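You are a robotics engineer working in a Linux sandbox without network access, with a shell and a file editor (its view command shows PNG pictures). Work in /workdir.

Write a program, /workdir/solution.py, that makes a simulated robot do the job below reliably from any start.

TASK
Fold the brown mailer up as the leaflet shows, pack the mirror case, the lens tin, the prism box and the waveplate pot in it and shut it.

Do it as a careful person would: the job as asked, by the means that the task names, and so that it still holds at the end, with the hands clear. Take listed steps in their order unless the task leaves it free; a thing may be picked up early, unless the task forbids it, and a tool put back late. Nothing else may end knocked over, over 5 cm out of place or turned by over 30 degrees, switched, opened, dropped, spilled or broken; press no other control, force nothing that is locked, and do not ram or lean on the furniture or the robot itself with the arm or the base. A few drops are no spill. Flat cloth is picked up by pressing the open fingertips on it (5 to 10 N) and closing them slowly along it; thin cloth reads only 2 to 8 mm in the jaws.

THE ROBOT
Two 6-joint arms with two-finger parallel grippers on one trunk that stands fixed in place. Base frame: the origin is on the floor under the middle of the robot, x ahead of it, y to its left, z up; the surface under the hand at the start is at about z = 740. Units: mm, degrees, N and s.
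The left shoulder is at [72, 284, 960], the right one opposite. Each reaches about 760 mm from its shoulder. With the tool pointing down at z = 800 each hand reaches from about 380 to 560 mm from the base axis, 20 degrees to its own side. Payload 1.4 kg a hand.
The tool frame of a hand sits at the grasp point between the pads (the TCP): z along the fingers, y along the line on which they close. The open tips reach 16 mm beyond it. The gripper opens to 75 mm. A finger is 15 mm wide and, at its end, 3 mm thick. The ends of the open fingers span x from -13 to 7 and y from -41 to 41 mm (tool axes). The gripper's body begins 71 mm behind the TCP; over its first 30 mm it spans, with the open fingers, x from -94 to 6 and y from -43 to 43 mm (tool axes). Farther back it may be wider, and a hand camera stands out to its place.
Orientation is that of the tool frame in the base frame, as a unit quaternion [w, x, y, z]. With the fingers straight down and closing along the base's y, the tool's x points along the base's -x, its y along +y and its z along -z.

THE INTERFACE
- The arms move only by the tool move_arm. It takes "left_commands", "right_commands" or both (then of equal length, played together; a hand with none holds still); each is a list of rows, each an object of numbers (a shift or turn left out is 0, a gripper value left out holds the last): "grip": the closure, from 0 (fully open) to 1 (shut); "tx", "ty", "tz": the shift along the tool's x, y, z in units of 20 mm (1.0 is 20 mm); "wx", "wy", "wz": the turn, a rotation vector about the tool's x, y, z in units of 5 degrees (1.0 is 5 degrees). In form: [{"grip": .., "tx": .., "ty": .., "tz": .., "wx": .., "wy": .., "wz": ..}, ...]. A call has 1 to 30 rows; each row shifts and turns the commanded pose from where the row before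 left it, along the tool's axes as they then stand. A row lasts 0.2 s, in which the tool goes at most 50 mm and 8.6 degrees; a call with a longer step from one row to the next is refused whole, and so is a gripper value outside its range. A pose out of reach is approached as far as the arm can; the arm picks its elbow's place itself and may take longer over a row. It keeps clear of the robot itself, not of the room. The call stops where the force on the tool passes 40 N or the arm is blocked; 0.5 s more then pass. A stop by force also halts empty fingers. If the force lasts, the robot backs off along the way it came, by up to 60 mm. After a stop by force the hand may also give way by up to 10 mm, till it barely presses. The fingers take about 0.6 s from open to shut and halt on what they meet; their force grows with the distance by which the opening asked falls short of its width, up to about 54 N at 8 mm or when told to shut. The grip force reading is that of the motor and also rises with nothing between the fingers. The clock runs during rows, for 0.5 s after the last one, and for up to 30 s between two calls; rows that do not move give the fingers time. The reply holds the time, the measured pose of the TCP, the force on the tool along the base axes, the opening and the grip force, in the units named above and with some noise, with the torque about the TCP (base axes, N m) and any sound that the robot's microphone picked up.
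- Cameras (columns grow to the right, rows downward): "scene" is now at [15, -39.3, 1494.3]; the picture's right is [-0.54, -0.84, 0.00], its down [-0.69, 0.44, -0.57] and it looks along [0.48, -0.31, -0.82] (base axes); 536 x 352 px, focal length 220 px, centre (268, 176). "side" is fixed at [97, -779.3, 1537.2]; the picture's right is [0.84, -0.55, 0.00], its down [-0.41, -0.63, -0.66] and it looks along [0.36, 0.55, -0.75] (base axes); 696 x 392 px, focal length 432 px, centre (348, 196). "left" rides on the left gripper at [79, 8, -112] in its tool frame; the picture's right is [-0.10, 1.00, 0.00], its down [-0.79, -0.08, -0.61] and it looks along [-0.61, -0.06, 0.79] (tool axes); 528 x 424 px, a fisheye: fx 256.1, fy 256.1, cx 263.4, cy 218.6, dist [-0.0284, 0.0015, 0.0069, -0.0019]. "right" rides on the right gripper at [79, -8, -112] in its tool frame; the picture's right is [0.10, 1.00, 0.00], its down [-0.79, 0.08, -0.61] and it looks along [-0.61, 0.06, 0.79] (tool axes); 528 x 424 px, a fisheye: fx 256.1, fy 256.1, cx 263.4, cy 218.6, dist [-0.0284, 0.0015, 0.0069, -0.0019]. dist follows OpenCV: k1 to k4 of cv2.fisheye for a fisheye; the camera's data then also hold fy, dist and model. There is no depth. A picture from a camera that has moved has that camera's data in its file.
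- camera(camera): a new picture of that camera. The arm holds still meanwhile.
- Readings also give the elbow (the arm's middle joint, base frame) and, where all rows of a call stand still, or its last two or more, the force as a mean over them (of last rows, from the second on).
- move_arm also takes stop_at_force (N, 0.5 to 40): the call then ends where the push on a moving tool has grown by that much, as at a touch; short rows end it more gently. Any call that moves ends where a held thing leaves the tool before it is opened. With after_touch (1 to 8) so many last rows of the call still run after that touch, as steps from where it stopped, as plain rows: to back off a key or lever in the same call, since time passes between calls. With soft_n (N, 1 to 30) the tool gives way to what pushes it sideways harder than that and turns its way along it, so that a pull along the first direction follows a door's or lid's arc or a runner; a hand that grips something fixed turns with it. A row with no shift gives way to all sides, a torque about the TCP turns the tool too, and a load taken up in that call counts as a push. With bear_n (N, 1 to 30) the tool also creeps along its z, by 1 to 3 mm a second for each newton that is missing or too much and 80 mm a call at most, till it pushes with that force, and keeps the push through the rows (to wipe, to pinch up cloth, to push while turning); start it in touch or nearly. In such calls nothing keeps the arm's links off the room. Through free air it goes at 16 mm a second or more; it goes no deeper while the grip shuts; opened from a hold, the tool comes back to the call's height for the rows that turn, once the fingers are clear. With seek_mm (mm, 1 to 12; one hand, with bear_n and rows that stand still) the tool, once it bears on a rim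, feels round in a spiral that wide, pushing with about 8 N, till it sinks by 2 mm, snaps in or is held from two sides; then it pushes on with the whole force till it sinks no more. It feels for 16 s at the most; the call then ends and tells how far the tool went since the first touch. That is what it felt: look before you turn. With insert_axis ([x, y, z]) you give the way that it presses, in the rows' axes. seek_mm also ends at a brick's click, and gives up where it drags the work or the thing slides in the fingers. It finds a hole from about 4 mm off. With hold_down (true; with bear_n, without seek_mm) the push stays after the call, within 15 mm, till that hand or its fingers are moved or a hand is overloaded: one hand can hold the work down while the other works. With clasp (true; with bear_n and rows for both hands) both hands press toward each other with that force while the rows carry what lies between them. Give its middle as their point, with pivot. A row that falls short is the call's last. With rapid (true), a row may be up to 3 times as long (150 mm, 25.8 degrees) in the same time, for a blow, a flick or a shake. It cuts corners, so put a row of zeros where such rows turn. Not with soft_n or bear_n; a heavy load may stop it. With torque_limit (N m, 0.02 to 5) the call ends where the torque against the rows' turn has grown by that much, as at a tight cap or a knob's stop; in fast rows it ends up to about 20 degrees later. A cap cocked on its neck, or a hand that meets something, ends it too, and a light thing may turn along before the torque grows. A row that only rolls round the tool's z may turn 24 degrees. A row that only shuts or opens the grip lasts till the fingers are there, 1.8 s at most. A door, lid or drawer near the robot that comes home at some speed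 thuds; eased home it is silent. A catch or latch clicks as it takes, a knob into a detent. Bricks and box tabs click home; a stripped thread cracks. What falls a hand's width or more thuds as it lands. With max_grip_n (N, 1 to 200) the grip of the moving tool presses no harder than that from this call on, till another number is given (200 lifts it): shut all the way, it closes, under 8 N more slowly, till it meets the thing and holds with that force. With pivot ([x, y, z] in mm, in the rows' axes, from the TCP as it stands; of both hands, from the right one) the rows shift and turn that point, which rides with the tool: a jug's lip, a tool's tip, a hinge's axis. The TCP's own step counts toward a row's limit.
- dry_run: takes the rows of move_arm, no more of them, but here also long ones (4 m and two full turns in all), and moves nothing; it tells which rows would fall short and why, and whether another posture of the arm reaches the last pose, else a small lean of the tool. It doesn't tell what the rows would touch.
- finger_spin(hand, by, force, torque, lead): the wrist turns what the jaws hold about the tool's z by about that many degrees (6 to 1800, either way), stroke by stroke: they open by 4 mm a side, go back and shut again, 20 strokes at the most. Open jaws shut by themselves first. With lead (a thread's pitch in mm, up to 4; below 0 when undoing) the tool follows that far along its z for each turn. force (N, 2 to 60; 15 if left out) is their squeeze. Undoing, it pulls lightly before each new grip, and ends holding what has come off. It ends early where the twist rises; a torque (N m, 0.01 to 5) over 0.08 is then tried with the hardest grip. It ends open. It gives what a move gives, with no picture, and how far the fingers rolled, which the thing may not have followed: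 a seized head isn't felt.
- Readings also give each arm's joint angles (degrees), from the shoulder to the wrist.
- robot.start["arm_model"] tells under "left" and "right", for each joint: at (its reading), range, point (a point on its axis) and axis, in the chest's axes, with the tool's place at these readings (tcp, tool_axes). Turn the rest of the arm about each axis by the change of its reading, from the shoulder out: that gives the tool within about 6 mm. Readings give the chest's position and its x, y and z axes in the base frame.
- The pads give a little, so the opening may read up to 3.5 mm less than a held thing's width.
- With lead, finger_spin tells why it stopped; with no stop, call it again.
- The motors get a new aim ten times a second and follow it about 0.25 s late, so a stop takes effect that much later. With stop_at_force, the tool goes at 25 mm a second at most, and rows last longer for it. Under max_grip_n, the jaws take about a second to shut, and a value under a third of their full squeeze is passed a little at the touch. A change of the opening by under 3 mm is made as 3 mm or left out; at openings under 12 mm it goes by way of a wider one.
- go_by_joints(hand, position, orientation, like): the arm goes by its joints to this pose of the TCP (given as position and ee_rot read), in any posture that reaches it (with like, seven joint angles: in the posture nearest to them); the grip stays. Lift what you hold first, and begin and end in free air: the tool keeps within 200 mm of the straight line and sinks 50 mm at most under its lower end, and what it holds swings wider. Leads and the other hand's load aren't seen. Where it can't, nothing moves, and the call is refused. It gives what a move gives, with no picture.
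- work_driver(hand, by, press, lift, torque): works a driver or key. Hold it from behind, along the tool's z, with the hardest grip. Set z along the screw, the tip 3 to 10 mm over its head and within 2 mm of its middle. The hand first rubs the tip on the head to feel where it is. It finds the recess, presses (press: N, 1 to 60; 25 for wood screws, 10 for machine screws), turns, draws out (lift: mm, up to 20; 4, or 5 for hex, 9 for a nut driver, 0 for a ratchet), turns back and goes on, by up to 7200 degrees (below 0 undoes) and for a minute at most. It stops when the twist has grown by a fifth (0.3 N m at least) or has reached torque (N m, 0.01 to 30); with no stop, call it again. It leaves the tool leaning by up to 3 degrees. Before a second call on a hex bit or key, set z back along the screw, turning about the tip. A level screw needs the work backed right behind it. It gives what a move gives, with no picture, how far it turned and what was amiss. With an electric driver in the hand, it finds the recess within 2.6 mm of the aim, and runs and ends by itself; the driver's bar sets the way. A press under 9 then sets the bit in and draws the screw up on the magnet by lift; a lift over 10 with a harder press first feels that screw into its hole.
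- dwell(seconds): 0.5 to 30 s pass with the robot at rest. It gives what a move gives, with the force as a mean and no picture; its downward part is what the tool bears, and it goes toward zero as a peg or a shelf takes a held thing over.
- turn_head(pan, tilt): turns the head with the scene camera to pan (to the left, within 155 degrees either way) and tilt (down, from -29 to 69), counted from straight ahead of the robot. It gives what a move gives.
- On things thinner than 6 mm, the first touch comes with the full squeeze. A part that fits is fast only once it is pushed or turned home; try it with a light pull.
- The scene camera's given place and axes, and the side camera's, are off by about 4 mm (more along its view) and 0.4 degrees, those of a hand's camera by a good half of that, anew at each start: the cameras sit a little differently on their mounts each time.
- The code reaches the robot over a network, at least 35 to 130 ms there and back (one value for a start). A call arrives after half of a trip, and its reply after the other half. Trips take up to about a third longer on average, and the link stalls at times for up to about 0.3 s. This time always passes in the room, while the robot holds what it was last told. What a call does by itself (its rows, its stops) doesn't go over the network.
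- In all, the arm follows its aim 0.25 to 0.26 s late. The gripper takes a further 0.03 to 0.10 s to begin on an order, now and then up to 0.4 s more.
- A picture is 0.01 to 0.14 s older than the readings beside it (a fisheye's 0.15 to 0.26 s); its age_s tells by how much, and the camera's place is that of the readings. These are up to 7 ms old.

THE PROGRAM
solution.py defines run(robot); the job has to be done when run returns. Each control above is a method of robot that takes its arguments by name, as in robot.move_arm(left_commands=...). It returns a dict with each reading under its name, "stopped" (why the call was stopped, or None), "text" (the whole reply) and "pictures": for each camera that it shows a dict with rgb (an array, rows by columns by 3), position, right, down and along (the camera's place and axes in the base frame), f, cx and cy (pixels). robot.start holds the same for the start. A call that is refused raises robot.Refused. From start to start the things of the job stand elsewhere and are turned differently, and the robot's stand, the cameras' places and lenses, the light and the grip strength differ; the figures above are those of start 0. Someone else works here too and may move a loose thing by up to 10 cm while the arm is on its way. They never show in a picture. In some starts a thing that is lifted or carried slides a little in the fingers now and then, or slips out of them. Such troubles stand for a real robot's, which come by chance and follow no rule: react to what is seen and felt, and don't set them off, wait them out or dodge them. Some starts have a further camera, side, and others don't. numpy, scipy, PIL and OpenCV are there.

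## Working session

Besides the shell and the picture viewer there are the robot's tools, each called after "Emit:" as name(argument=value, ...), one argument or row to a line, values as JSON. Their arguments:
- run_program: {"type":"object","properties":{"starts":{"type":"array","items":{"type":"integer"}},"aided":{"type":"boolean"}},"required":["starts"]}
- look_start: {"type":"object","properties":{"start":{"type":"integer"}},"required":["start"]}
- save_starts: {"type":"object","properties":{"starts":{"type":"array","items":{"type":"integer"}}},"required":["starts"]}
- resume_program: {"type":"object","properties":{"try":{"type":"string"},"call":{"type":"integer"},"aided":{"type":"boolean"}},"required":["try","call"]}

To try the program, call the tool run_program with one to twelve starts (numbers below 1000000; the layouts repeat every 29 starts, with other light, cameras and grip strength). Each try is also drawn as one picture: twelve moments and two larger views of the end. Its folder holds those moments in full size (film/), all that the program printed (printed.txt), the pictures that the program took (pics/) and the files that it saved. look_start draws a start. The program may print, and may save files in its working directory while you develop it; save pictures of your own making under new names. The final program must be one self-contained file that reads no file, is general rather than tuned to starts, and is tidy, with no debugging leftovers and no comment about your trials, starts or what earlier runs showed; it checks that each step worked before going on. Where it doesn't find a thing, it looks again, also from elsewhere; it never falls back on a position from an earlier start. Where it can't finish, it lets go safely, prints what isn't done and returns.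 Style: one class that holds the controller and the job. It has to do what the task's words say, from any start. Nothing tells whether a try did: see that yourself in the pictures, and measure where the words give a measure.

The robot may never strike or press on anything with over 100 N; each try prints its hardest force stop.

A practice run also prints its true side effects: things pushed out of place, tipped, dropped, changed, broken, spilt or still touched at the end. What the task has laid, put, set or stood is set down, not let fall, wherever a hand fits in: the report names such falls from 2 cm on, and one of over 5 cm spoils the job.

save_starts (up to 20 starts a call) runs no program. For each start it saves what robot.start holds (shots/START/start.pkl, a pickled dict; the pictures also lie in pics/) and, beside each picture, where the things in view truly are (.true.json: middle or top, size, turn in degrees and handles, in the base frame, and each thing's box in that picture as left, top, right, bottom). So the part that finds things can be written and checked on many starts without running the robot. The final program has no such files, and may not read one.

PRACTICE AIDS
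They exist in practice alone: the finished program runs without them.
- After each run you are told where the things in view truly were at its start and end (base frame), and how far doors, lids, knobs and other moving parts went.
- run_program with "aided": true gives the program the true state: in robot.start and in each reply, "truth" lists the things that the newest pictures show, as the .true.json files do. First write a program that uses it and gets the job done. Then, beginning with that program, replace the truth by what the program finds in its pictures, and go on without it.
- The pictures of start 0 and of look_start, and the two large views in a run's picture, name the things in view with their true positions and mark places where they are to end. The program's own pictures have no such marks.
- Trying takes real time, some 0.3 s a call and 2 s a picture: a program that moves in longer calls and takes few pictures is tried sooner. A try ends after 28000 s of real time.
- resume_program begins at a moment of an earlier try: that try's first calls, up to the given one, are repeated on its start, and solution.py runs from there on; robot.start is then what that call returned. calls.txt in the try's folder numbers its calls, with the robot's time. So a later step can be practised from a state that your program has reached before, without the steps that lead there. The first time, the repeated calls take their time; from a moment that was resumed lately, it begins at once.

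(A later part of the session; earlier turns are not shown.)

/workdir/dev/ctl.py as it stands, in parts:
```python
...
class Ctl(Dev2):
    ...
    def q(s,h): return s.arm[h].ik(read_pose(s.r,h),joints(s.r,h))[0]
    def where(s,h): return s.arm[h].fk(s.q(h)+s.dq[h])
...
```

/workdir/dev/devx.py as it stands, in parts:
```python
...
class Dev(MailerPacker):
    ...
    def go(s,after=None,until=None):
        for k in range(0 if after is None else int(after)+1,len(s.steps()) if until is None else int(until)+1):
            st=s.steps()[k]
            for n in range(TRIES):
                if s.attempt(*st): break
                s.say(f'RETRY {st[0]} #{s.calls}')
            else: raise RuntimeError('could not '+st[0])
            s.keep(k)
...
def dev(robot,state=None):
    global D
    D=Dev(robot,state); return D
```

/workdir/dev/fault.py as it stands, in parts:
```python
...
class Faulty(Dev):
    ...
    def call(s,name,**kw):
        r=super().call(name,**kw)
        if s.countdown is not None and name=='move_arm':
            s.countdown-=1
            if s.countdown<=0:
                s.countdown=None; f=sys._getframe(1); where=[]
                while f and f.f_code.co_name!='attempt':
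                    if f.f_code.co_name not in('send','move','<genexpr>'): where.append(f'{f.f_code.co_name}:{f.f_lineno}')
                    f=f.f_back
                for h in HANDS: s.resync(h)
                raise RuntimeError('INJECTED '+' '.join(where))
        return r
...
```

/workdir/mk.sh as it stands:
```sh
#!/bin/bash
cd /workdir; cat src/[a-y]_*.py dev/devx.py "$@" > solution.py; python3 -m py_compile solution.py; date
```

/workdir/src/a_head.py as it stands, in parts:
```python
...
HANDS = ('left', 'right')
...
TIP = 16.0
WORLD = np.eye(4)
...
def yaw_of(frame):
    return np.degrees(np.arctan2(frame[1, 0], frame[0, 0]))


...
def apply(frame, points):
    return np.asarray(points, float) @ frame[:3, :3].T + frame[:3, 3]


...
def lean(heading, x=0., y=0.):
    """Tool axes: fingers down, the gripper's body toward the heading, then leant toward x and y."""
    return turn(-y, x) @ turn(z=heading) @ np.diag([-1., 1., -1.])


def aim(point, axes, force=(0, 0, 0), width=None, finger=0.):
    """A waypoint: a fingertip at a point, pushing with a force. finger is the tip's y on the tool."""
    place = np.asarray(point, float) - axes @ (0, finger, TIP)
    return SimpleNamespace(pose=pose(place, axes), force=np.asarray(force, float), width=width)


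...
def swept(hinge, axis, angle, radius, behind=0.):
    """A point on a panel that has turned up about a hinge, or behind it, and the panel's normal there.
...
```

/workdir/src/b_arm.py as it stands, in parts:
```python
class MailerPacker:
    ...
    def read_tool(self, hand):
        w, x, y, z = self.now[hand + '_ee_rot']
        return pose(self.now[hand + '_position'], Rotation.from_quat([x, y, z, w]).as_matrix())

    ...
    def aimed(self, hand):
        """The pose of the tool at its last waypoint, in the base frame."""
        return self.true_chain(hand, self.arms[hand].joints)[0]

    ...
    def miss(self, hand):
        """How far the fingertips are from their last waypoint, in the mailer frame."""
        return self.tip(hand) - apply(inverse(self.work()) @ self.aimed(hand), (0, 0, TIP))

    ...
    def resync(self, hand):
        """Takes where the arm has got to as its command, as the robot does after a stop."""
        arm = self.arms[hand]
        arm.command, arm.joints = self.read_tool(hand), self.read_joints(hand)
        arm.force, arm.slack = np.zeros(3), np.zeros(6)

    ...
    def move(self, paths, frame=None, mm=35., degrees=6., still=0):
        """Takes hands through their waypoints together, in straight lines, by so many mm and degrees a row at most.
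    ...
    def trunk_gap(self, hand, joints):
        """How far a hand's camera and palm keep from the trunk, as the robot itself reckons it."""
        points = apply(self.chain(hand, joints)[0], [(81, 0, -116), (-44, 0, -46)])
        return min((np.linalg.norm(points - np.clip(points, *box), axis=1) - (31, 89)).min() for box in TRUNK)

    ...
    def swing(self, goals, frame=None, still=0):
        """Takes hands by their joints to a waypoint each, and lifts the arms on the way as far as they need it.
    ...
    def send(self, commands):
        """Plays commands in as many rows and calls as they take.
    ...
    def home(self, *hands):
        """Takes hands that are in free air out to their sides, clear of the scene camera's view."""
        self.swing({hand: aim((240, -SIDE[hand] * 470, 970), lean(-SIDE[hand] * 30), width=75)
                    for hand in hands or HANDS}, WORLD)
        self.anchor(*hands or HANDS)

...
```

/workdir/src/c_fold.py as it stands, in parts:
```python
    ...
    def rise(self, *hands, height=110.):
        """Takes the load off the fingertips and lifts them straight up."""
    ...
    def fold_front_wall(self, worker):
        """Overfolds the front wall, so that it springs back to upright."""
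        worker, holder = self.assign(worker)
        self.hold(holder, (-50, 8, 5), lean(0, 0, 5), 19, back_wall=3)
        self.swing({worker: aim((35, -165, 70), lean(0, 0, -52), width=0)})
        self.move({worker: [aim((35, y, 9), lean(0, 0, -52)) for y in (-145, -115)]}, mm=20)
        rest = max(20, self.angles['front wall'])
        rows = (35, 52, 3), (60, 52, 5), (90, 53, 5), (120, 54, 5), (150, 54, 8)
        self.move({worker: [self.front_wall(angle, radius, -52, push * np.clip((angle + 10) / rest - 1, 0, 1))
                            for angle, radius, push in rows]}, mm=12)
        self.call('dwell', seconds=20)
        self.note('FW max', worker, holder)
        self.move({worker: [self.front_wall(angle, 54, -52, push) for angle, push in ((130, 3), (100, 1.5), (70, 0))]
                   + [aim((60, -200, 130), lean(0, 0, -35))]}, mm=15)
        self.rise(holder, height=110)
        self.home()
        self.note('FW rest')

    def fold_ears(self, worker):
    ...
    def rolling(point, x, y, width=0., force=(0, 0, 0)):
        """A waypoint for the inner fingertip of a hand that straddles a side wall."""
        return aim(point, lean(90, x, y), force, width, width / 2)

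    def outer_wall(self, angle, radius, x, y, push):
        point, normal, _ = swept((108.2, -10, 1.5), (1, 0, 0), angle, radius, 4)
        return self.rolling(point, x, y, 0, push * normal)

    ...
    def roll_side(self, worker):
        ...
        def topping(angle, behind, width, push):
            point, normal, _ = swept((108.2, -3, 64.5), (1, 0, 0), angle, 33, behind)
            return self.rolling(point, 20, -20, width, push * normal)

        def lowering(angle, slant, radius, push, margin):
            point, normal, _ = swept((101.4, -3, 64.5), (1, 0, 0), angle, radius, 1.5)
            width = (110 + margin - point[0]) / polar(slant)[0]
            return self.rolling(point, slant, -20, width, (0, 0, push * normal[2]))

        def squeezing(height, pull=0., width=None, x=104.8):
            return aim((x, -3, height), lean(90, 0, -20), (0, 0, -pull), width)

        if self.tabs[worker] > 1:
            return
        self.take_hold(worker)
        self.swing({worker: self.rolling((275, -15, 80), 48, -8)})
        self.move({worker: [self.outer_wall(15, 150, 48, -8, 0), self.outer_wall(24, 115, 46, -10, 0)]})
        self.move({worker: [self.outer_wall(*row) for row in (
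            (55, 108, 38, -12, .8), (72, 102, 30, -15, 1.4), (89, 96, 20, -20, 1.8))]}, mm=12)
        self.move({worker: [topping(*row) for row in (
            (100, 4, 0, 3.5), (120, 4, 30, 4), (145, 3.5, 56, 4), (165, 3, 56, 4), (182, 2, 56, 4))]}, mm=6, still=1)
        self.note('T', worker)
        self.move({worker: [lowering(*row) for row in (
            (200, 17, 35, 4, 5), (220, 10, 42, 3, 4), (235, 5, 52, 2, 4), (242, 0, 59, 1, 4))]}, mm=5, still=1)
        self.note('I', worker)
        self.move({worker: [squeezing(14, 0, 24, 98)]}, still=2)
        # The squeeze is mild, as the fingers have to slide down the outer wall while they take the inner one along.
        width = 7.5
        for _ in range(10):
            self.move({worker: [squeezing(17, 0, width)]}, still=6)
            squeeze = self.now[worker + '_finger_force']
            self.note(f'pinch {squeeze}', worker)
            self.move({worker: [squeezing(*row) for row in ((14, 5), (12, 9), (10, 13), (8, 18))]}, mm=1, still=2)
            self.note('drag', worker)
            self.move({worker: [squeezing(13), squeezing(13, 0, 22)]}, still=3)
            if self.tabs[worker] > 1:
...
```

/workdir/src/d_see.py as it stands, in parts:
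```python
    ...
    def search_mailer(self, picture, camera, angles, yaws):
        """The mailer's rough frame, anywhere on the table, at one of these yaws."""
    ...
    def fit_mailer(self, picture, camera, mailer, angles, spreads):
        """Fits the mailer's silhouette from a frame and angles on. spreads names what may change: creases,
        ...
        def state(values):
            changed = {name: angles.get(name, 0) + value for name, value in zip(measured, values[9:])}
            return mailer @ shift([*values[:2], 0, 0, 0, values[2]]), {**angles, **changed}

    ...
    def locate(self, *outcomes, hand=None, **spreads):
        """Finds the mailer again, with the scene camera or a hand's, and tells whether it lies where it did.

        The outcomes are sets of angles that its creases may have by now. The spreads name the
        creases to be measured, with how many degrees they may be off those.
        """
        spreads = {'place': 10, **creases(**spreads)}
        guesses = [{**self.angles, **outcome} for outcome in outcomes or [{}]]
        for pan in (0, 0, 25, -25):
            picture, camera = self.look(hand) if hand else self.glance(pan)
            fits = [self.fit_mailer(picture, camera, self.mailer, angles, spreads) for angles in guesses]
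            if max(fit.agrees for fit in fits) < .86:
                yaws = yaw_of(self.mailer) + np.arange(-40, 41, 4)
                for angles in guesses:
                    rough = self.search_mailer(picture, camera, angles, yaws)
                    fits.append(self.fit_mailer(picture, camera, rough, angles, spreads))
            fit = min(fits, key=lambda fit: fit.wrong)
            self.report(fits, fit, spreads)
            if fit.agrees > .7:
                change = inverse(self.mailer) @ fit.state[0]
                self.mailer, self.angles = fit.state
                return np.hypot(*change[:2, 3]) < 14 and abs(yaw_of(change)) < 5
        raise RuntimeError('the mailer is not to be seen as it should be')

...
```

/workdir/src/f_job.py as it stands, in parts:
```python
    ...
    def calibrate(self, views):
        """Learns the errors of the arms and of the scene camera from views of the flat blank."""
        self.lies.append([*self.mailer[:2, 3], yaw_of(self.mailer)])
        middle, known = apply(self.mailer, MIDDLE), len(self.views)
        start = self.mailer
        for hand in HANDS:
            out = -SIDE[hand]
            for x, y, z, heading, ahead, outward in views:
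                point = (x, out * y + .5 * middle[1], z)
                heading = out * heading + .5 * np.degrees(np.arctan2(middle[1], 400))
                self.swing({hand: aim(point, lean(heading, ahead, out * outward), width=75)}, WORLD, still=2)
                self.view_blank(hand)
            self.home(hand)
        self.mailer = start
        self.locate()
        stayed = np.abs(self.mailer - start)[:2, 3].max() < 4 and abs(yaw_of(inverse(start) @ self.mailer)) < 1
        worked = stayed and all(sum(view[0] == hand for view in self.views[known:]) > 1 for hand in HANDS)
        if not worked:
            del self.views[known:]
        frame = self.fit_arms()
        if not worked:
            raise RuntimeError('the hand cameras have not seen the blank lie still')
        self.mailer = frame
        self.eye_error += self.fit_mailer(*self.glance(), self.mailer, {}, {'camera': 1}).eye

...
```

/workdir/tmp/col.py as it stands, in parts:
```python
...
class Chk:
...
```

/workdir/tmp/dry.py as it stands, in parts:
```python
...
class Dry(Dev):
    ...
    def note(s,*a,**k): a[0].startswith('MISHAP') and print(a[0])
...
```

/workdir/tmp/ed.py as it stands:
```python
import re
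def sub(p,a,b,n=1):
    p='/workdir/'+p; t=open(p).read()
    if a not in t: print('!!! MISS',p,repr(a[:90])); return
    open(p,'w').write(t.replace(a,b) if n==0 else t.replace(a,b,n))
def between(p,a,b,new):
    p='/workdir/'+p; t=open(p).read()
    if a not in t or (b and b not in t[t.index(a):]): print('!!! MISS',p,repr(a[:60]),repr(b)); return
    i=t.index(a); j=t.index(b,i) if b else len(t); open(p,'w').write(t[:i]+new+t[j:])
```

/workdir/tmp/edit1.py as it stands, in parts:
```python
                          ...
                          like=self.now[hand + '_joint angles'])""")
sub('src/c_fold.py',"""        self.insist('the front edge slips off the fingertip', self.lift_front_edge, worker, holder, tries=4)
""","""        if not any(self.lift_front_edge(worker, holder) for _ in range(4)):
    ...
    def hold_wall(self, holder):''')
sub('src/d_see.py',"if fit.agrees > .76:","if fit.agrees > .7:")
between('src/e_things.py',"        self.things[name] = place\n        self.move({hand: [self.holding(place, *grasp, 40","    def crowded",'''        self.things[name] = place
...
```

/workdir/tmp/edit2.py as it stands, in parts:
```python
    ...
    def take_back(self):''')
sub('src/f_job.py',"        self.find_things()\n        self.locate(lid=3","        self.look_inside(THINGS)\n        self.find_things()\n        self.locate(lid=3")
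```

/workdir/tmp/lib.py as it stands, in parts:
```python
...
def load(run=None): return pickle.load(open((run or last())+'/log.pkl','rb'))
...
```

```bash
cd /workdir; cat tmp/col.py; cat tmp/dry.py; grep -n "== state\|MISHAP\|RETRY" runs/083_start210/notes.txt | tail -12 | cut -c1-200;  grep -n "== state\|MISHAP\|RETRY" runs/083_start212/notes.txt | tail -9| cut -c1-200
```

```text
exec(open('/workdir/tmp/lib.py').read())
from scipy.spatial import cKDTree
def _mirror(poly): return [(-x,y) for x,y in poly][::-1]
PAN={'B':(None,None,None,[(-108.2,-66.4),(108.2,-66.4),(108.2,66.4),(-108.2,66.4)]),
 'FW':('B',(0,-66.4),(-1,0),[(-104.8,-129),(104.8,-129),(104.8,-66.4),(-104.8,-66.4)]),
 'BW':('B',(0,66.4),(1,0),[(-104.8,66.4),(104.8,66.4),(104.8,129),(-104.8,129)]),
 'LID':('BW',(0,129),(1,0),[(-96.6,129),(96.6,129),(96.6,258.6),(-96.6,258.6)]),
 'TK':('LID',(0,258.6),(1,0),[(-92.3,258.6),(92.3,258.6),(91.8,302),(87,311),(77,315.6),(-77,315.6),(-87,311),(-91.8,302)])}
for n,par,x,poly in (('FE','FW',104.8,[(104.8,-127.2),(142,-124.8),(167,-111.3),(167,-73),(163,-69.5),(104.8,-69.5)]),
   ('BE','BW',104.8,[(104.8,69.5),(163,69.5),(167,73),(167,111.3),(142,124.8),(104.8,127.2)]),
   ('O','B',108.2,[(108.2,-68),(171.2,-68),(171.2,68),(108.2,68)]),('T','O',171.2,[(171.2,-63.6),(178,-63.6),(178,63.6),(171.2,63.6)]),
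   ('I','T',178,[(178,-63.4),(238.8,-60.7),(238.8,60.7),(178,63.4)]),
   ('W','LID',96.6,[(96.6,131),(117,139.3),(134.8,158.5),(150.7,186.7),(150.7,233.5),(96.6,252.5)])):
    for sd,sg in (('R',1),('L',-1)):
        PAN[sd+n]=(par if par in ('B','FW','BW','LID') else sd+par,(sg*x,0),(0,-sg),poly if sg>0 else _mirror(poly))
def pposes(ang):
    T={'B':np.eye(4)}
    if 'tilt' in ang: R=turn(-ang['tilt']); p=np.array([0,66.4,1.5]); T['B']=pose(p-R@p,R)
    for n,(par,p,a,poly) in PAN.items():
        if par:
            g=ang.get(n,0); R=turn(a[0]*g,a[1]*g); p=np.array([p[0],p[1],1.5]); T[n]=T[par]@pose(p-R@p,R)
    return T
def on(ang,n,x,y,z=1.5): return apply(pposes(ang)[n],(x,y,z))
def boxpts(x,y,z,st=5):
    g=np.stack(np.meshgrid(*[np.linspace(a,b,max(2,int((b-a)/st)+1)) for a,b in (x,y,z)],indexing='ij'),-1)
    m=np.ones(g.shape[:3],bool); m[1:-1,1:-1,1:-1]=False; return g[m]
def cyl(a,b,r,st=7):
    a,b=np.array(a,float),np.array(b,float); u=unit(b-a); v=unit(np.cross(u,(.3,.5,.8))); w=np.cross(u,v)
    t=np.linspace(0,1,int(np.linalg.norm(b-a)/st)+2); f=np.linspace(0,6.28,int(6.28*r/st)+3)
    return (a+t[:,None,None]*(b-a)+r*(np.cos(f)[:,None]*v+np.sin(f)[:,None]*w)).reshape(-1,3)
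FS=np.array([(16,-5,7,2.5),(0,-18,7,6),(-20,-36,7,13),(-40,-55,7,22),(-58,-70,7,30),(-75,-70,7,30)])[::-1]
def parts(h,w):
    F=[]
    for z in np.arange(16,-76,-2.):
        x0,x1,t=[np.interp(z,FS[:,0],FS[:,k]) for k in (1,2,3)]
        F.append(boxpts((x0,x1),(w/2,w/2+t),(z,z),4))
    F=np.vstack(F); F=np.r_[F,F*(1,-1,1)]; cy=-8*SIDE[h]
    return dict(tip=F[F[:,2]>6],fing=F[F[:,2]<=6],body=boxpts((-94,6),(-45,45),(-101,-71)),cyl=np.r_[cyl((-44,0,-101),(-44,0,-200),30),cyl((-44,0,-200),(-44,0,-255),38)],
                cam=np.r_[boxpts((70,100),(cy-14,cy+14),(-132,-103)),cyl((-14,cy,-120),(70,cy,-120),7)])
def pdist(P,poly):
    poly=np.array(poly,float); a=poly; b=np.roll(poly,-1,0); d=b-a; Q=P[:,None,:2]-a
    t=np.clip((Q*d).sum(-1)/(d*d).sum(-1),0,1); e=np.linalg.norm(Q-t[...,None]*d,axis=-1).min(1)
    cr=d[:,0]*Q[...,1]-d[:,1]*Q[...,0]; ins=(cr>=0).all(1)|(cr<=0).all(1)
    return np.hypot(np.where(ins,0,e),P[:,2]-1.5)-1.5
def housing(J,A,st=9):
    g=np.sign(A[4]@(J[4]-J[5])); return np.r_[cyl(J[4]-5*g*A[4],J[4]+64*g*A[4],33,st),cyl(J[4]+63*g*A[4],J[4]+64*g*A[4],15,st),cyl(J[3]-36*A[3],J[3]+36*A[3],36,st)]
class Chk:
    def __init__(c,x=350,y=0,yaw=-90):
        c.s=blank(24); c.M=flat(x,y,yaw); c.q={h:c.s.solve(h,aim((330,-SIDE[h]*200,850),lean(0)).pose,c.s.read_joints(h))[0] for h in HANDS}; c.P={}
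    def put(c,h,wp):
        T=c.M@wp.pose; q,miss=c.s.posture(h,T); c.q[h]=q; _,J,A=c.s.true_chain(h,q)
        P={k:apply(wp.pose,v) for k,v in parts(h,wp.width or 0).items()}; J=apply(inverse(c.M),J)
        P['arm']=np.r_[cyl(J[2],J[3],38,12),cyl(J[1],J[2],38,12)]; P['hous']=housing(J,A@c.M[:3,:3]); c.P[h]=P; return q,miss
    def __call__(c,tag,ang,lim=12,**wps):
        o=tag; T=pposes(ang)
        for h,wp in wps.items():
            q,miss=c.put(h,wp); o+=f' | {h[0]} q{q.round(0).astype(int)}'+(f' MISS {miss:.0f}' if miss>.5 else '')
            for k,P in c.P[h].items():
                for n in PAN:
                    d=pdist(apply(inverse(T[n]),P),PAN[n][3]).min()
                    if d<(lim if k not in('tip','fing') else 2 if k=='tip' else 3): o+=f' {k}-{n}:{d:.0f}'
                if k not in('tip',) and P[:,2].min()<(2 if k=='fing' else 8): o+=f' {k}-table:{P[:,2].min():.0f}'
                W=apply(c.M,P); m=(W[:,0]<150)&(W[:,2]<920)&(W[:,2]>840)
                if k!='arm' and m.any(): o+=f' {k}-PLATE'
        if len(c.P)==2:
            a,b=[np.vstack(list(c.P[h].values())) for h in HANDS]; d=cKDTree(a[::3]).query(b[::3])[0].min()
            if d<80: o+=f' | hands {d:.0f}'
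        print(o.replace('  ',' ').replace('  ',' '))
"""runs the folding steps offline on a perfect robot: reach, joint ranges and swing clearances. args: J4 error"""
exec(open('/workdir/tmp/lib.py').read())
import time
SRC=''.join(open(f).read() for f in sorted(glob.glob('/workdir/src/[a-y]_*.py'))).split('\n')
class Dry(Dev):
    def call(s,name,**kw):
        s.calls+=1
        for h,a in s.arms.items():
            T=s.chain(h,a.joints)[0]; x,y,z,w=Rotation.from_matrix(T[:3,:3]).as_quat()
            s.now={**s.now,h+'_position':T[:3,3],h+'_ee_rot':[w,x,y,z],h+'_joint angles':np.insert(a.joints,2,0),h+'_width':max(a.width,2),h+'_finger_force':10}
        s.tabs={h:2 if sys._getframe(3).f_code.co_name=='roll_side' and s.holder==OTHER[h] else n for h,n in s.tabs.items()}; return {'stopped':None,'text':''}
    def tool(s,h): return s.true_chain(h,s.arms[h].joints)[0]
    def locate(s,*o,**k):
        s.angles.update(o[0] if o else {}); return True
    def note(s,*a,**k): a[0].startswith('MISHAP') and print(a[0])
    def remark(s,c,o):
        if c or '-v' in sys.argv: print('   ',s.calls,sys._getframe(2).f_code.co_name,o)
    def command(s,h,q,f,w):
        dq=np.abs(q-s.arms[h].joints); r=super().command(h,q,f,w); fr=sys._getframe(1)
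        while fr.f_code.co_name in ('<dictcomp>','<listcomp>','move','swing','guide','hold','rise'): fr=fr.f_back
        g=s.trunk_gap(h,s.solve(h,r[1],q,s.chain)[0]); k=(fr.f_code.co_name,fr.f_lineno,h,'trunk')
        if g<30: s.tight[k]=min(s.tight.get(k,(99,)),(round(g),))
        if '-q' in sys.argv and dq.max()>7.5: k=(fr.f_code.co_name,fr.f_lineno,h,'fast'); s.tight[k]=max(s.tight.get(k,(0,)),(round(dq.max()),dq.argmax()+1,round(q[2]),round(np.linalg.norm(f),1)))
        lo,hi=s.safe_range(h); asked=s.solve(h,r[1],q,s.chain)[0]; l,u=s.arms[h].limits.T
        for j in range(6):
            m=min(q[j]-lo[j],hi[j]-q[j]); k=(fr.f_code.co_name,fr.f_lineno,h,j+1)
            if m<2.5 or min(asked[j]-l[j],u[j]-asked[j])<.5: s.tight[k]=min(s.tight.get(k,(99,)),(round(m,1),round(q[j]),round(asked[j])))
        return r
    def keep(s,n): pass
    def put_in(s,n): s.packed.append(n)
    def find_things(s): pass
    def match_thing(s,*a,**k): return 1,np.zeros(3)
    def look(s,h): return None,None
for first in HANDS:
    class R: start=pickle.load(open('/workdir/shots/24/start.pkl','rb'))
    s=Dry(R); s.tight={}; s.first=first; s.mailer=flat(*SIDEWAYS[first]); e=float(sys.argv[1]) if sys.argv[1:] else 0
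    for h,a in s.arms.items(): a.errors[3]=e; a.errors[16:]=-(s.true_chain(h,AHEAD)[0]-s.chain(h,AHEAD)[0])[:3,3]
    s.home(); t=time.time()
    try: s.go(2)
    except RuntimeError as e:
        import traceback; print('ABORT',e,[f'{f.name}:{f.lineno}' for f in traceback.extract_tb(e.__traceback__)])
    print(first,'time',round(time.time()-t),s.calls)
    if first=='right':
        for k,v in s.tight.items(): print('  ',k,[float(x) for x in v],SRC[k[1]-1].strip()[:100])
96:== state 8 raise the right side call 334
104:== state 9 raise the left side call 351
105:MISHAP square the back wall: INJECTED square_back_wall:980 act:1928 #354 d=-0,0,0 LW=3
107:RETRY square the back wall #364
115:== state 10 square the back wall call 385
122:== state 11 roll the left side in call 397
126:MISHAP roll the right side in: INJECTED roll_side:1006 act:1928 #411 d=-0,1,0 RBE=89 RO=83 RT=93 RI=12
128:RETRY roll the right side in #421
138:MISHAP roll the right side in: stopped in row 6 (right hand): the force on the tool passed its limit at 42 N (the readings are from after the stop); the commanded pose is now the measured one #444
140:RETRY roll the right side in #454
167:RETRY roll the right side in #499
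191:RETRY roll the right side in #538
78:== state 8 raise the left side call 278
86:== state 9 raise the right side call 295
89:== state 10 square the back wall call 301
92:MISHAP roll the right side in: INJECTED roll_side:1012 act:1928 #307 d=-0,0,-1 RBE=90 RT=96 RI=65
96:RETRY roll the right side in #319
103:MISHAP roll the right side in: the mailer is not to be seen as it should be #330 d=-0,-0,-0
105:RETRY roll the right side in #341
133:RETRY roll the right side in #388
157:RETRY roll the right side in #427
```

```bash
cd /workdir; sed -n 122,140p runs/083_start210/notes.txt | cut -c1-200; sed -n 89,112p runs/083_start212/notes.txt | cut -c1-200; cat > tmp/c1.py <<'E'
exec(open('/workdir/tmp/col.py').read())
c=Chk(385,0,-90)
base=dict(FW=90,BW=89,RFE=90,RBE=90,LFE=90,LBE=90,LO=45)
def standing(angle,x,y,width,push=0,r=52):
    point,normal,_=swept((108.2,-3,1.5),(1,0,0),angle,r,4)
    return aim(point,lean(90,x,y),push*normal,width,-width/2)
for tag,wp,o,i in (('sw',aim((235,-10,60),lean(90,55,-8),width=75,finger=-37.5),47,2),
   ('a',standing(18,55,-8,75,r=100),47,2),('35',standing(35,55,-10,75),47,40),('60',standing(60,52,-14,75),60,40),('89',standing(89,45,-18,75),89,40),('89b',standing(89,33,-20,60),89,40),('89c',standing(89,22,-20,52),89,60)):
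    c(tag,{**base,'RO':o,'RT':55,'RI':i},right=wp); print('   trunk',round(c.s.trunk_gap('right',c.q['right'])),'inner tip',apply(wp.pose,(0,wp.width/2,TIP)).round())
E
python3 tmp/c1.py
```

```text
== state 11 roll the left side in call 397
 fit 0.93 FW~90(89) BW~88(88) LID~1(1) #402 d=1,1,1 RO=38
pinch #405 d=-0,-0,1 | l [-68 -68 35] e[0 -1 0] F[0 1 2] w2.0
 fit 0.92 FW~90(89) BW~88(88) #407 d=-0,1,0
MISHAP roll the right side in: INJECTED roll_side:1006 act:1928 #411 d=-0,1,0 RBE=89 RO=83 RT=93 RI=12
 fit 0.92 w2452/967/3245 LID~1(1) #421 d=0,1,0 RBE=87 RO=47 RT=53 RI=2
RETRY roll the right side in #421
 fit 0.93 FW~89(89) BW~88(88) LID~0(1) #422 d=1,1,0
pinch #425 d=1,-0,0 | l [-36 -67 37] e[0 0 2] F[0 0 3] w2.4
 fit 0.92 FW~89(90) BW~89(88) LID~-1(0) #431 d=1,1,-0
pinch #434 d=1,-2,0 | l [-69 -69 33] e[0 -2 -2] F[0 -1 1] w2.0
 fit 0.89 FW~89(90) BW~89(88) #436 d=-0,1,-0
T #440 d=-0,1,0 RO=52 RT=108 RI=4 | r [112 -7 65] e[11 -5 9] F[6 -4 16] w56.4
I #441 d=-0,1,0 RFE=151 RBE=152 RO=62 RT=64 RI=53 | r [101 -7 65] e[8 -4 52] F[8 -8 33] w41.8
pinch 6.5 #443 d=-0,1,0 RT=71 RI=45 | r [89 -2 68] e[-15 1 51] F[1 -8 27] w9.2
 >> 444 stopped in row 6 (right hand): the force on the tool passed its limit at 42 N (the readings are from after the stop); the commanded pose is now the measured one
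MISHAP roll the right side in: stopped in row 6 (right hand): the force on the tool passed its limit at 42 N (the readings are from after the stop); the commanded pose is now the measured one #444 d=-
 fit 0.91 w2435/874/3404 LID~0(0) #454 d=1,2,0 RFE=90 RBE=90 RO=47 RT=59 RI=24
RETRY roll the right side in #454
== state 10 square the back wall call 301
T #305 d=-0,0,-1 RBE=89 RO=83 RT=92 RI=12 | r [101 -4 54] e[-1 -3 -2] F[0 1 3] w56.4
I #306 d=-0,0,-1 RBE=92 RO=90 RT=99 RI=49 | r [89 -1 17] e[-4 2 4] F[0 -1 2] w41.9
MISHAP roll the right side in: INJECTED roll_side:1012 act:1928 #307 d=-0,0,-1 RBE=90 RT=96 RI=65
 >> 308 stopped in row 3 (right hand): the held thing left the tool; the commanded pose is now the measured one
 ! swing left risk 2.0 ends [-26 143]
 fit 0.92 w619/2277/4573 LID~0(0) #319 d=-1,-0,0 FW=85 RFE=90 LO=37 RT=76 RI=95
RETRY roll the right side in #319
 fit 0.92 FW~91(85) BW~86(86) LID~1(0) #320 d=-1,-0,-0
pinch #323 d=-0,-0,0 FW=88 | l [-67 -67 35] e[1 0 0] F[0 1 3] w2.3
 fit 0.69 w2033/1973 FW~91(89) BW~85(86) #325 d=-20,-0,-4
 fit 0.69 w2067/2030 FW~91(89) BW~84(86) #326 d=-21,0,-4
 fit 0.68 w2154/2133 FW~91(89) BW~83(86) #328 d=-26,2,-5
 fit 0.68 w2025/1926 FW~91(89) BW~84(86) #330 d=-24,-1,-5
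MISHAP roll the right side in: the mailer is not to be seen as it should be #330 d=-0,-0,-0
 fit 0.89 w2449/1016/3507 LID~-4(0) #341 d=1,-0,0 FW=84 BW=83 RO=50 RT=55 RI=47
RETRY roll the right side in #341
 fit 0.89 FW~91(84) BW~84(83) LID~-3(0) #342 d=1,0,-0
pinch #345 d=2,1,0 FW=89 | l [-70 -65 32] e[-2 2 -3] F[0 -1 1] w2.3
 fit 0.86 w880/835 FW~91(89) BW~84(82) #347 d=2,-0,0
T #351 d=2,-0,0 RBE=83 RO=10 RT=79 RI=66 | r [116 -10 43] e[14 -9 -13] F[1 1 2] w55.8
I #352 d=2,-0,0 RFE=94 RBE=94 RO=14 RT=98 RI=84 | r [97 -5 13] e[4 -2 0] F[2 0 2] w42.9
pinch 0.3 #354 d=2,-0,0 RFE=97 RBE=97 RO=17 RT=93 | r [102 -3 15] e[-3 0 -2] F[-1 1 -1] w7.9
drag #355 d=2,-0,0 RFE=93 RBE=93 RI=90 | r [99 -6 6] e[-6 -3 -2] F[-1 1 19] w7.6
sw | r q[-11 33 113 38 35 -13]
   trunk 98 inner tip [192. -15. 121.]
a | r q[ -6 37 117 23 35 -4]
   trunk 99 inner tip [161.  -8.  90.]
35 | r q[ 3 34 124 4 36 12] tip-RI:0
   trunk 95 inner tip [110.  -9.  89.]
60 | r q[ 7 27 129 -4 41 19]
   trunk 89 inner tip [ 91. -11. 103.]
89 | r q[ 15 22 132 -8 53 27] tip-RO:2 body-RW:11
   trunk 84 inner tip [ 60. -12. 106.]
89b | r q[ 20 20 130 -2 67 27] tip-RO:2
   trunk 81 inner tip [63. -9. 85.]
89c | r q[ 25 20 125 7 79 28] body-RW:11
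   trunk 82 inner tip [65. -6. 73.]
```

```bash
cd /workdir; cp -r src old/src_083; cat > tmp/e1.py <<'E'
exec(open('/workdir/tmp/ed.py').read())
sub('src/c_fold.py','''        def lowering(angle, slant, radius, push, margin):''','''        def standing(angle, radius, x, y, width, push):
            point, normal, _ = swept((108.2, -3, 1.5), (1, 0, 0), angle, radius, 4)
            return aim(point, lean(90, x, y), push * normal, width, -width / 2)

        def lowering(angle, slant, radius, push, margin):''')
between('src/c_fold.py','''        self.swing({worker: self.rolling((275, -15, 80), 48, -8)})''','''        self.note('T', worker)''','''        if self.angles.get(f'{worker} wall top', 0) > 25:
            # A side that has sprung out again stays curled: one finger stands it up while the other passes over it.
            self.swing({worker: standing(25, 140, 55, -8, 75, 0)})
            self.move({worker: [standing(18, 100, 55, -8, 75, 0)]})
            self.move({worker: [standing(angle, 52, *row) for angle, *row in (
                (35, 55, -10, 75, 0), (60, 52, -14, 75, 1.8), (89, 45, -18, 75, 4), (89, 33, -20, 60, 4),
                (89, 22, -20, 52, 3.5))]}, mm=6, degrees=4, still=1)
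        else:
            self.swing({worker: self.rolling((275, -15, 80), 48, -8)})
            self.move({worker: [self.outer_wall(15, 150, 48, -8, 0), self.outer_wall(24, 115, 46, -10, 0)]})
            self.move({worker: [self.outer_wall(*row) for row in (
                (55, 108, 38, -12, .8), (72, 102, 30, -15, 1.4), (89, 96, 20, -20, 1.8))]}, mm=12)
            self.move({worker: [topping(*row) for row in (
                (100, 4, 0, 3.5), (120, 4, 30, 4), (145, 3.5, 56, 4), (165, 3, 56, 4), (182, 2, 56, 4))]},
                mm=6, still=1)
''')
sub('src/c_fold.py','''        self.note('I', worker)
''','''        self.note('I', worker)
        if self.miss(worker)[2] > 25:
            raise RuntimeError('the inner wall does not go down into the box')
''')
sub('src/d_see.py','''        guesses = [{**self.angles''','''        if any(self.tabs.values()):     # a locked side keeps the front and back walls square
            spreads = {name: spread for name, spread in spreads.items() if name not in ('front wall', 'back wall')}
        guesses = [{**self.angles''')
between('src/d_see.py','''                yaws = yaw_of(self.mailer) + np.arange(-40''','''            fit = min(fits''','''                yaws = yaw_of(self.mailer) + np.arange(-60, 61, 4)
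                for angles in guesses:
                    rough = self.search_mailer(picture, camera, angles, yaws)
                    rough = self.fit_mailer(picture, camera, rough, angles, {'place': 20}).state[0]
                    fits.append(self.fit_mailer(picture, camera, rough, angles, spreads))
''')
between('src/f_job.py','''        for hand in HANDS:
            tool, width = self.aimed''','''        self.home()

    def attempt''','''        loads = {hand: self.now[hand + '_contact_force'][2] for hand in HANDS}
        for hand in sorted(HANDS, key=loads.get):
            tool, width = self.aimed(hand), self.now[hand + '_width']
            width = min(75, width + 30) if width > .8 else 0
            pinning = not width and loads[hand] > 12
            for back in () if pinning else (2, 50, 95):
                with suppress(RuntimeError):
                    self.move({hand: [aim(apply(tool, (0, 0, TIP - back)), tool[:3, :3], width=width)]}, WORLD,
                              mm=15, still=2)
            with suppress(RuntimeError):
                self.rise(hand, height=120)
''')
sub('dev/fault.py',"""                for h in HANDS: s.resync(h)
""","""                if s.rng.random()<.6:
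                    s.send({h:[(s.arms[h].command,s.read_tool(h),s.arms[h].width)]*2 for h in HANDS})
                    for h in HANDS:
                        c=s.log[-2]['now']; now=s.now; s.now=c; s.resync(h); s.now=now
                    where.append('(stop)')
""")
E
python3 tmp/e1.py; cat > dev/x1.py <<'E'
def job(robot):
    s=dev(robot,'runs/083_start210/11'); s.holder=None
    L=pickle.load(open('/workdir/runs/083_start210/log.pkl','rb')); e=[e for e in L if e['call']==422][0]
    s.mailer=e['mailer']; s.angles=e['angles']; s.calls=421
    for h in HANDS: s.resync(h); s.arms[h].width=75
    s.home(); s.go(11,12)
E
./mk.sh dev/x1.py; grep -c . runs/083_start210/calls.txt; sed -n 419,424p runs/083_start210/calls.txt | cut -c1-150
```

```text
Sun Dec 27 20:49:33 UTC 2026
540
419 845.2 s go_by_joints
420 846.0 s go_by_joints
421 846.1 s camera
422 847.0 s camera
423 851.8 s move_arm
424 852.7 s move_arm
```

Emit:
resume_program(
  try="083_start210",
  call=421,
  aided=true,
)

```text
start 210: the program ran to its end; ended at 1064 s after 103 calls; force stops 0; side effects: wj mailer front is still touched; picture: runs/084_start210/film.png
truly, at the start (base frame, mm): brown mailer middle [325.0, -87.0, 741.0], turned -95.0 degrees; mirror case middle [441.0, 304.0, 749.0], turned -98.0 degrees; brown mailer inside top [329.0, -87.0, 743.0], turned -95.0 degrees; lens tin middle [351.0, 282.0, 749.0], turned -175.0 degrees; prism box middle [318.0, -484.0, 749.0], turned 102.0 degrees; waveplate pot middle [517.0, -318.0, 749.0], turned -139.0 degrees; brown mailer right outer wall middle [313.0, -227.0, 741.0], turned to 0.0 degrees (shut 90.0, open 0.0); brown mailer right wall top middle [310.0, -261.0, 741.0], turned to 0.0 degrees (shut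 90.0, open 0.0); brown mailer left front ear middle [240.0, 55.0, 741.0], turned to -0.0 degrees (shut 90.0, open 0.0); brown mailer right inner wall middle [307.0, -295.0, 741.0], turned to 0.0 degrees (shut 90.0, open 0.0); brown mailer left outer wall middle [337.0, 52.0, 741.0], turned to 0.0 degrees (shut 90.0, open 0.0); brown mailer right back ear middle [410.0, -230.0, 741.0], turned to 0.0 degrees (shut 90.0, open 0.0); brown mailer left wall top middle [340.0, 87.0, 741.0], turned to 0.0 degrees (shut 90.0, open 0.0); brown mailer right front ear middle [217.0, -213.0, 741.0], turned to -0.0 degrees (shut 90.0, open 0.0); brown mailer front wall middle [227.0, -79.0, 741.0], turned to 0.0 degrees (shut 90.0, open 0.0); brown mailer left inner wall middle [342.0, 121.0, 741.0], turned to 0.0 degrees (shut 90.0, open 0.0)
truly, at the end (base frame, mm): brown mailer middle [387.0, -9.0, 742.0], turned -90.0 degrees; mirror case middle [442.0, 401.0, 749.0], turned -74.0 degrees; brown mailer inside top [391.0, -9.0, 743.0], turned -90.0 degrees; lens tin middle [366.0, 452.0, 749.0], turned -144.0 degrees; prism box middle [318.0, -484.0, 749.0], turned 102.0 degrees; waveplate pot middle [465.0, -418.0, 749.0], turned -146.0 degrees; brown mailer left front ear middle [351.0, 96.0, 772.0], turned to 89.6 degrees (shut 90.0, open 0.0); brown mailer left inner wall middle [387.0, 92.0, 774.0], turned to 96.3 degrees (shut 90.0, open 0.0); brown mailer left wall top middle [387.0, 96.0, 805.0], turned to 83.0 degrees (shut 90.0, open 0.0); brown mailer front wall middle [320.0, -9.0, 773.0], turned to 89.6 degrees (shut 90.0, open 0.0); brown mailer left outer wall middle [387.0, 99.0, 773.0], turned to 89.6 degrees (shut 90.0, open 0.0); brown mailer left back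 ear middle [424.0, 96.0, 772.0], turned to 89.6 degrees (shut 90.0, open 0.0); brown mailer back wall middle [454.0, -10.0, 773.0], turned to 89.2 degrees (shut 90.0, open 0.0); brown mailer left lid wing middle [456.0, 111.0, 871.0], turned to 1.0 degrees (shut 90.0, open 0.0); brown mailer lid middle [456.0, -10.0, 870.0], turned to -0.4 degrees (shut 90.0, open 0.0); brown mailer right wall top middle [387.0, -115.0, 805.0], turned to 82.8 degrees (shut 90.0, open 0.0)
truly, parts that move: brown mailer right outer wall turns from 90 (shut) to 0 (open) degrees: 0 at the start, 0 to 90.4 on the way, 89.6 at the end; brown mailer right wall top turns from 90 (shut) to 0 (open) degrees: 0 at the start, -1.2 to 99.6 on the way, 82.8 at the end; brown mailer left front ear turns from 90 (shut) to 0 (open) degrees: -0 at the start, -22.4 to 150.4 on the way, 89.6 at the end; brown mailer right inner wall turns from 90 (shut) to 0 (open) degrees: 0 at the start, -1.2 to 110 on the way, 96.5 at the end; brown mailer left outer wall turns from 90 (shut) to 0 (open) degrees: 0 at the start, 0 to 90.2 on the way, 89.6 at the end; brown mailer right back ear turns from 90 (shut) to 0 (open) degrees: 0 at the start, -23.9 to 145.9 on the way, 89.6 at the end; brown mailer left wall top turns from 90 (shut) to 0 (open) degrees: 0 at the start, -0.1 to 98.1 on the way, 83 at the end; brown mailer right front ear turns from 90 (shut) to 0 (open) degrees: -0 at the start, -22.4 to 149.3 on the way, 89.6 at the end
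Trying to roll the right side in: the inner wall does not go down into the box
DONE 524
```

```bash
cd /workdir; cut -c1-210 runs/084_start210/notes.txt
```

```text
 fit 0.92 LID~1(1) #425 d=1,1,0 RO=47 RT=53
pinch #428 d=2,0,0 | l [-37 -67 35] e[-1 0 0] F[1 1 3] w2.0
 fit 0.91 LID~1(0) #434 d=1,1,0
pinch #437 d=1,-2,0 | l [-67 -69 34] e[1 -2 -1] F[0 -1 2] w2.0
 fit 0.90 #439 d=-0,2,0
T #442 d=-1,3,1 RBE=90 RO=90 RT=69 RI=-1 | r [76 -2 81] e[-13 3 18] F[5 -2 6] w51.7
I #443 d=-1,3,1 RT=99 | r [78 1 66] e[-15 4 52] F[2 -10 30] w41.8
MISHAP roll the right side in: the inner wall does not go down into the box #443 d=-1,3,1
 ! swing left risk 1.2 ends [-37 143]
 fit 0.93 w2145/723/3262 LID~-0(-1) #455 d=1,1,0 RBE=87 RO=51 RT=58 RI=1
RETRY roll the right side in #455
 fit 0.92 LID~-0(-1) #456 d=1,1,0
pinch #459 d=1,-2,1 | l [-68 -69 35] e[0 -2 0] F[0 0 4] w2.0
 fit 0.90 #461 d=0,1,-0
T #464 d=-1,3,1 RFE=91 RBE=90 RO=90 RT=90 | r [72 -1 79] e[-17 4 16] F[4 -3 6] w51.3
I #465 d=-1,3,1 RT=100 RI=58 | r [58 13 32] e[-35 16 19] F[-2 -1 5] w41.1
pinch 0.1 #467 d=-1,3,1 RI=60 | r [75 9 25] e[-30 12 8] F[-3 0 0] w7.5
drag #468 d=-1,3,1 RI=57 | r [66 5 15] e[-39 8 7] F[-6 2 17] w6.8
pinch 0.0 #470 d=3,4,0 RI=61 | r [80 3 22] e[-25 6 5] F[-3 1 -2] w5.4
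drag #471 d=4,4,0 RI=58 | r [73 1 14] e[-32 4 6] F[-5 0 18] w5.1
pinch 0.1 #473 d=7,5,0 RI=62 | r [84 1 22] e[-20 4 5] F[-3 1 -2] w5.8
drag #474 d=8,5,0 RI=58 | r [74 -2 9] e[-31 1 1] F[-7 1 14] w5.4
pinch 0.0 #476 d=11,6,0 tilt 1 RT=98 RI=60 | r [85 1 20] e[-19 4 3] F[-2 0 -1] w4.8
drag #477 d=11,6,0 RI=58 | r [77 -3 6] e[-28 0 -2] F[-5 1 15] w4.1
pinch 0.0 #479 d=14,8,-1 tilt 1 RI=56 | r [85 0 20] e[-19 3 3] F[-3 1 -1] w2.0
drag #480 d=14,8,-1 RI=59 | r [82 -4 6] e[-23 -1 -2] F[-5 1 15] w1.7
pinch 0.0 #482 d=17,9,-1 tilt 1 RI=56 | r [87 0 19] e[-18 3 2] F[-2 0 -1] w3.4
drag #483 d=17,9,-1 RI=59 | r [84 -5 6] e[-21 -2 -2] F[-4 2 15] w3.1
pinch 0.0 #485 d=17,10,-1 tilt 1 RO=89 RT=96 RI=55 | r [87 -1 21] e[-17 2 4] F[-1 0 0] w2.4
drag #486 d=18,10,-1 RT=98 RI=60 | r [88 -6 6] e[-17 -3 -2] F[-4 1 17] w2.0
pinch 0.1 #488 d=18,10,-1 tilt 1 RT=97 RI=56 | r [89 -2 18] e[-16 1 1] F[-2 0 -2] w2.0
drag #489 d=18,10,-1 RT=98 RI=61 | r [90 -8 5] e[-14 -5 -3] F[-5 2 17] w1.7
pinch 0.0 #491 d=20,12,-1 tilt 1 RT=96 RI=56 | r [89 -1 18] e[-16 2 1] F[-1 -1 -1] w3.4
drag #492 d=20,12,-1 RT=98 RI=61 | r [90 -6 6] e[-15 -3 -2] F[-5 2 15] w3.1
pinch 0.0 #494 d=22,12,-1 tilt 1 RT=96 RI=55 | r [90 -2 18] e[-15 1 1] F[-2 0 0] w2.4
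drag #495 d=22,12,-1 RT=98 RI=62 | r [93 -8 6] e[-11 -5 -2] F[-4 1 16] w2.0
 fit 0.87 w1953/776/2332 LID~1(-1) #499 d=0,0,0 tilt 1 RFE=89 RO=52 RT=59 RI=35
RETRY roll the right side in #499
 fit 0.89 LID~0(-0) #505 d=1,1,0
pinch #508 d=1,-2,0 | l [-70 -69 35] e[-2 -2 0] F[0 -1 2] w2.4
 fit 0.85 w937/928 #510 d=0,2,-0
T #513 d=-1,3,1 RO=90 | r [84 -6 65] e[-5 -2 2] F[3 -2 0] w52.4
I #514 d=-1,3,1 RO=89 RT=94 RI=54 | r [87 -4 14] e[-6 -1 1] F[0 -1 1] w42.2
pinch 34.2 #516 d=-1,3,1 RT=70 RI=110 | r [103 -3 16] e[-1 0 -1] F[-2 0 -1] w8.5
drag #517 d=-1,3,1 | r [100 -2 17] e[-5 1 9] F[-1 0 24] w8.5
pinch 10.3 #519 d=-1,3,1 | r [104 -3 15] e[-1 0 -2] F[0 0 -1] w9.2
 >> 520 heard: click, click
drag #520 d=-1,3,1 RT=83 RI=97 | r [100 -2 7] e[-5 1 -1] F[0 0 18] w9.2
 fit 0.93 w406/2223/4510 LID~1(-0) #524 d=-2,1,0 BW=89
== state 12 roll the right side in call 524
```

```bash
cd /workdir; grep -h "^I #" runs/07[3-5]*/notes.txt runs/081*/notes.txt | sed 's/.* e\[\([^]]*\)\].*/\1/' | awk '{n=sqrt($1*$1+$2*$2+$3*$3); print int(n)}' | sort -n | uniq -c | tr '\n' ';'; cat > tmp/e1.py <<'E'
exec(open('/workdir/tmp/ed.py').read())
sub('src/c_fold.py','''                (35, 55, -10, 75, 0), (60, 52, -14, 75, 1.8), (89, 45, -18, 75, 4), (89, 33, -20, 60, 4),
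                (89, 22, -20, 52, 3.5))]}''','''                (35, 55, -10, 70, 0), (60, 52, -14, 60, 1.5), (89, 45, -18, 50, 3), (89, 33, -20, 46, 3),
                (89, 22, -20, 46, 2.5))]}''')
sub('src/c_fold.py','''if self.miss(worker)[2] > 25:
            raise RuntimeError('the inner''','''if np.linalg.norm(self.miss(worker)) > 28:
            raise RuntimeError('the inner''')
E
python3 tmp/e1.py; ./mk.sh dev/x1.py
```

```text
      4 3;      4 4;     15 5;     24 6;     26 7;      4 8;      2 9;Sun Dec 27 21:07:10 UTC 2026
```

Emit:
resume_program(
  try="083_start210",
  call=421,
  aided=true,
)

```text
start 210: the program ran to its end; ended at 898 s after 29 calls; force stops 0; side effects: wj mailer front is still touched; picture: runs/085_start210/film.png
truly, at the start (base frame, mm): brown mailer middle [325.0, -87.0, 741.0], turned -95.0 degrees; mirror case middle [441.0, 304.0, 749.0], turned -98.0 degrees; brown mailer inside top [329.0, -87.0, 743.0], turned -95.0 degrees; lens tin middle [351.0, 282.0, 749.0], turned -175.0 degrees; prism box middle [318.0, -484.0, 749.0], turned 102.0 degrees; waveplate pot middle [517.0, -318.0, 749.0], turned -139.0 degrees; brown mailer right outer wall middle [313.0, -227.0, 741.0], turned to 0.0 degrees (shut 90.0, open 0.0); brown mailer right wall top middle [310.0, -261.0, 741.0], turned to 0.0 degrees (shut 90.0, open 0.0); brown mailer left front ear middle [240.0, 55.0, 741.0], turned to -0.0 degrees (shut 90.0, open 0.0); brown mailer right inner wall middle [307.0, -295.0, 741.0], turned to 0.0 degrees (shut 90.0, open 0.0); brown mailer left outer wall middle [337.0, 52.0, 741.0], turned to 0.0 degrees (shut 90.0, open 0.0); brown mailer right back ear middle [410.0, -230.0, 741.0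], turned to 0.0 degrees (shut 90.0, open 0.0); brown mailer left wall top middle [340.0, 87.0, 741.0], turned to 0.0 degrees (shut 90.0, open 0.0); brown mailer right front ear middle [217.0, -213.0, 741.0], turned to -0.0 degrees (shut 90.0, open 0.0); brown mailer front wall middle [227.0, -79.0, 741.0], turned to 0.0 degrees (shut 90.0, open 0.0); brown mailer left inner wall middle [342.0, 121.0, 741.0], turned to 0.0 degrees (shut 90.0, open 0.0)
truly, at the end (base frame, mm): brown mailer middle [385.0, 0.0, 742.0], turned -89.0 degrees; mirror case middle [442.0, 401.0, 749.0], turned -74.0 degrees; brown mailer inside top [389.0, 1.0, 743.0], turned -89.0 degrees; lens tin middle [366.0, 452.0, 749.0], turned -144.0 degrees; prism box middle [318.0, -484.0, 749.0], turned 102.0 degrees; waveplate pot middle [465.0, -418.0, 749.0], turned -146.0 degrees; brown mailer front wall middle [318.0, 0.0, 773.0], turned to 89.4 degrees (shut 90.0, open 0.0); brown mailer left inner wall middle [384.0, 102.0, 774.0], turned to 96.6 degrees (shut 90.0, open 0.0); brown mailer left wall top middle [384.0, 106.0, 805.0], turned to 82.7 degrees (shut 90.0, open 0.0); brown mailer left outer wall middle [384.0, 109.0, 773.0], turned to 89.6 degrees (shut 90.0, open 0.0); brown mailer back wall middle [452.0, 1.0, 773.0], turned to 89.1 degrees (shut 90.0, open 0.0); brown mailer left lid wing middle [451.0, 122.0, 871.0], turned to 1.3 degrees (shut 90.0, open 0.0); brown mailer lid middle [453.0, 1.0, 870.0], turned to 0.2 degrees (shut 90.0, open 0.0); brown mailer right wall top middle [387.0, -105.0, 805.0], turned to 80.5 degrees (shut 90.0, open 0.0); brown mailer right lid wing middle [455.0, -119.0, 871.0], turned to -0.0 degrees (shut 90.0, open 0.0); brown mailer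 right front ear middle [350.0, -105.0, 772.0], turned to 89.6 degrees (shut 90.0, open 0.0)
truly, parts that move: brown mailer right outer wall turns from 90 (shut) to 0 (open) degrees: 0 at the start, 0 to 90.4 on the way, 89.6 at the end; brown mailer right wall top turns from 90 (shut) to 0 (open) degrees: 0 at the start, 0 to 98.2 on the way, 80.5 at the end; brown mailer left front ear turns from 90 (shut) to 0 (open) degrees: -0 at the start, -0 to -0 on the way, -0 at the end; brown mailer right inner wall turns from 90 (shut) to 0 (open) degrees: 0 at the start, 0 to 109.4 on the way, 98.7 at the end; brown mailer left outer wall turns from 90 (shut) to 0 (open) degrees: 0 at the start, 0 to 89.6 on the way, 89.6 at the end; brown mailer right back ear turns from 90 (shut) to 0 (open) degrees: 0 at the start, 0 to 90 on the way, 89.6 at the end; brown mailer left wall top turns from 90 (shut) to 0 (open) degrees: 0 at the start, 0 to 82.7 on the way, 82.7 at the end; brown mailer right front ear turns from 90 (shut) to 0 (open) degrees: -0 at the start, -0 to 90 on the way, 89.6 at the end
DONE 450
```

```bash
cd /workdir; cut -c1-210 runs/085_start210/notes.txt
```

```text
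 fit 0.91 LID~1(1) #425 d=1,2,0 RO=47 RT=53
pinch #428 d=1,-1,0 | l [-38 -68 35] e[-2 -1 0] F[1 0 1] w2.4
 fit 0.92 LID~1(0) #434 d=0,1,1
pinch #437 d=1,-4,0 | l [-67 -70 34] e[1 -3 -1] F[0 -1 2] w2.0
 fit 0.89 #439 d=0,1,-0
T #442 d=0,2,1 RBE=90 RO=90 RT=76 RI=4 | r [87 -5 66] e[-5 -1 4] F[2 -2 2] w46.2
I #443 d=0,2,1 RO=89 RT=98 RI=49 | r [88 0 18] e[-5 3 5] F[1 -2 3] w40.8
pinch 20.5 #445 d=-1,2,1 RT=71 RI=109 | r [103 0 20] e[-2 3 3] F[-2 2 1] w8.8
 >> 446 heard: click, click
drag #446 d=-1,2,1 RT=80 RI=100 | r [101 2 19] e[-4 4 11] F[1 -2 27] w8.8
 fit 0.93 w437/2276/4595 LID~1(0) #450 d=-0,0,0 BW=89
== state 12 roll the right side in call 450
```

```bash
cd /workdir; python3 tmp/dry.py | cut -c1-200; ./mk.sh dev/fault.py
```

```text
    170 hold swing left risk 1.0 ends [101.   4.]
left time 6 236
    170 hold swing left risk 0.9 ends [105.   4.]
right time 6 236
   ('shut_lid', 1120, 'left', 4) [0.0, 81.0, 81.0] self.swing({worker: aim((200, 60, 280), lean(150, 40, 0), width=75)})
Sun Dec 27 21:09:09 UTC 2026
```

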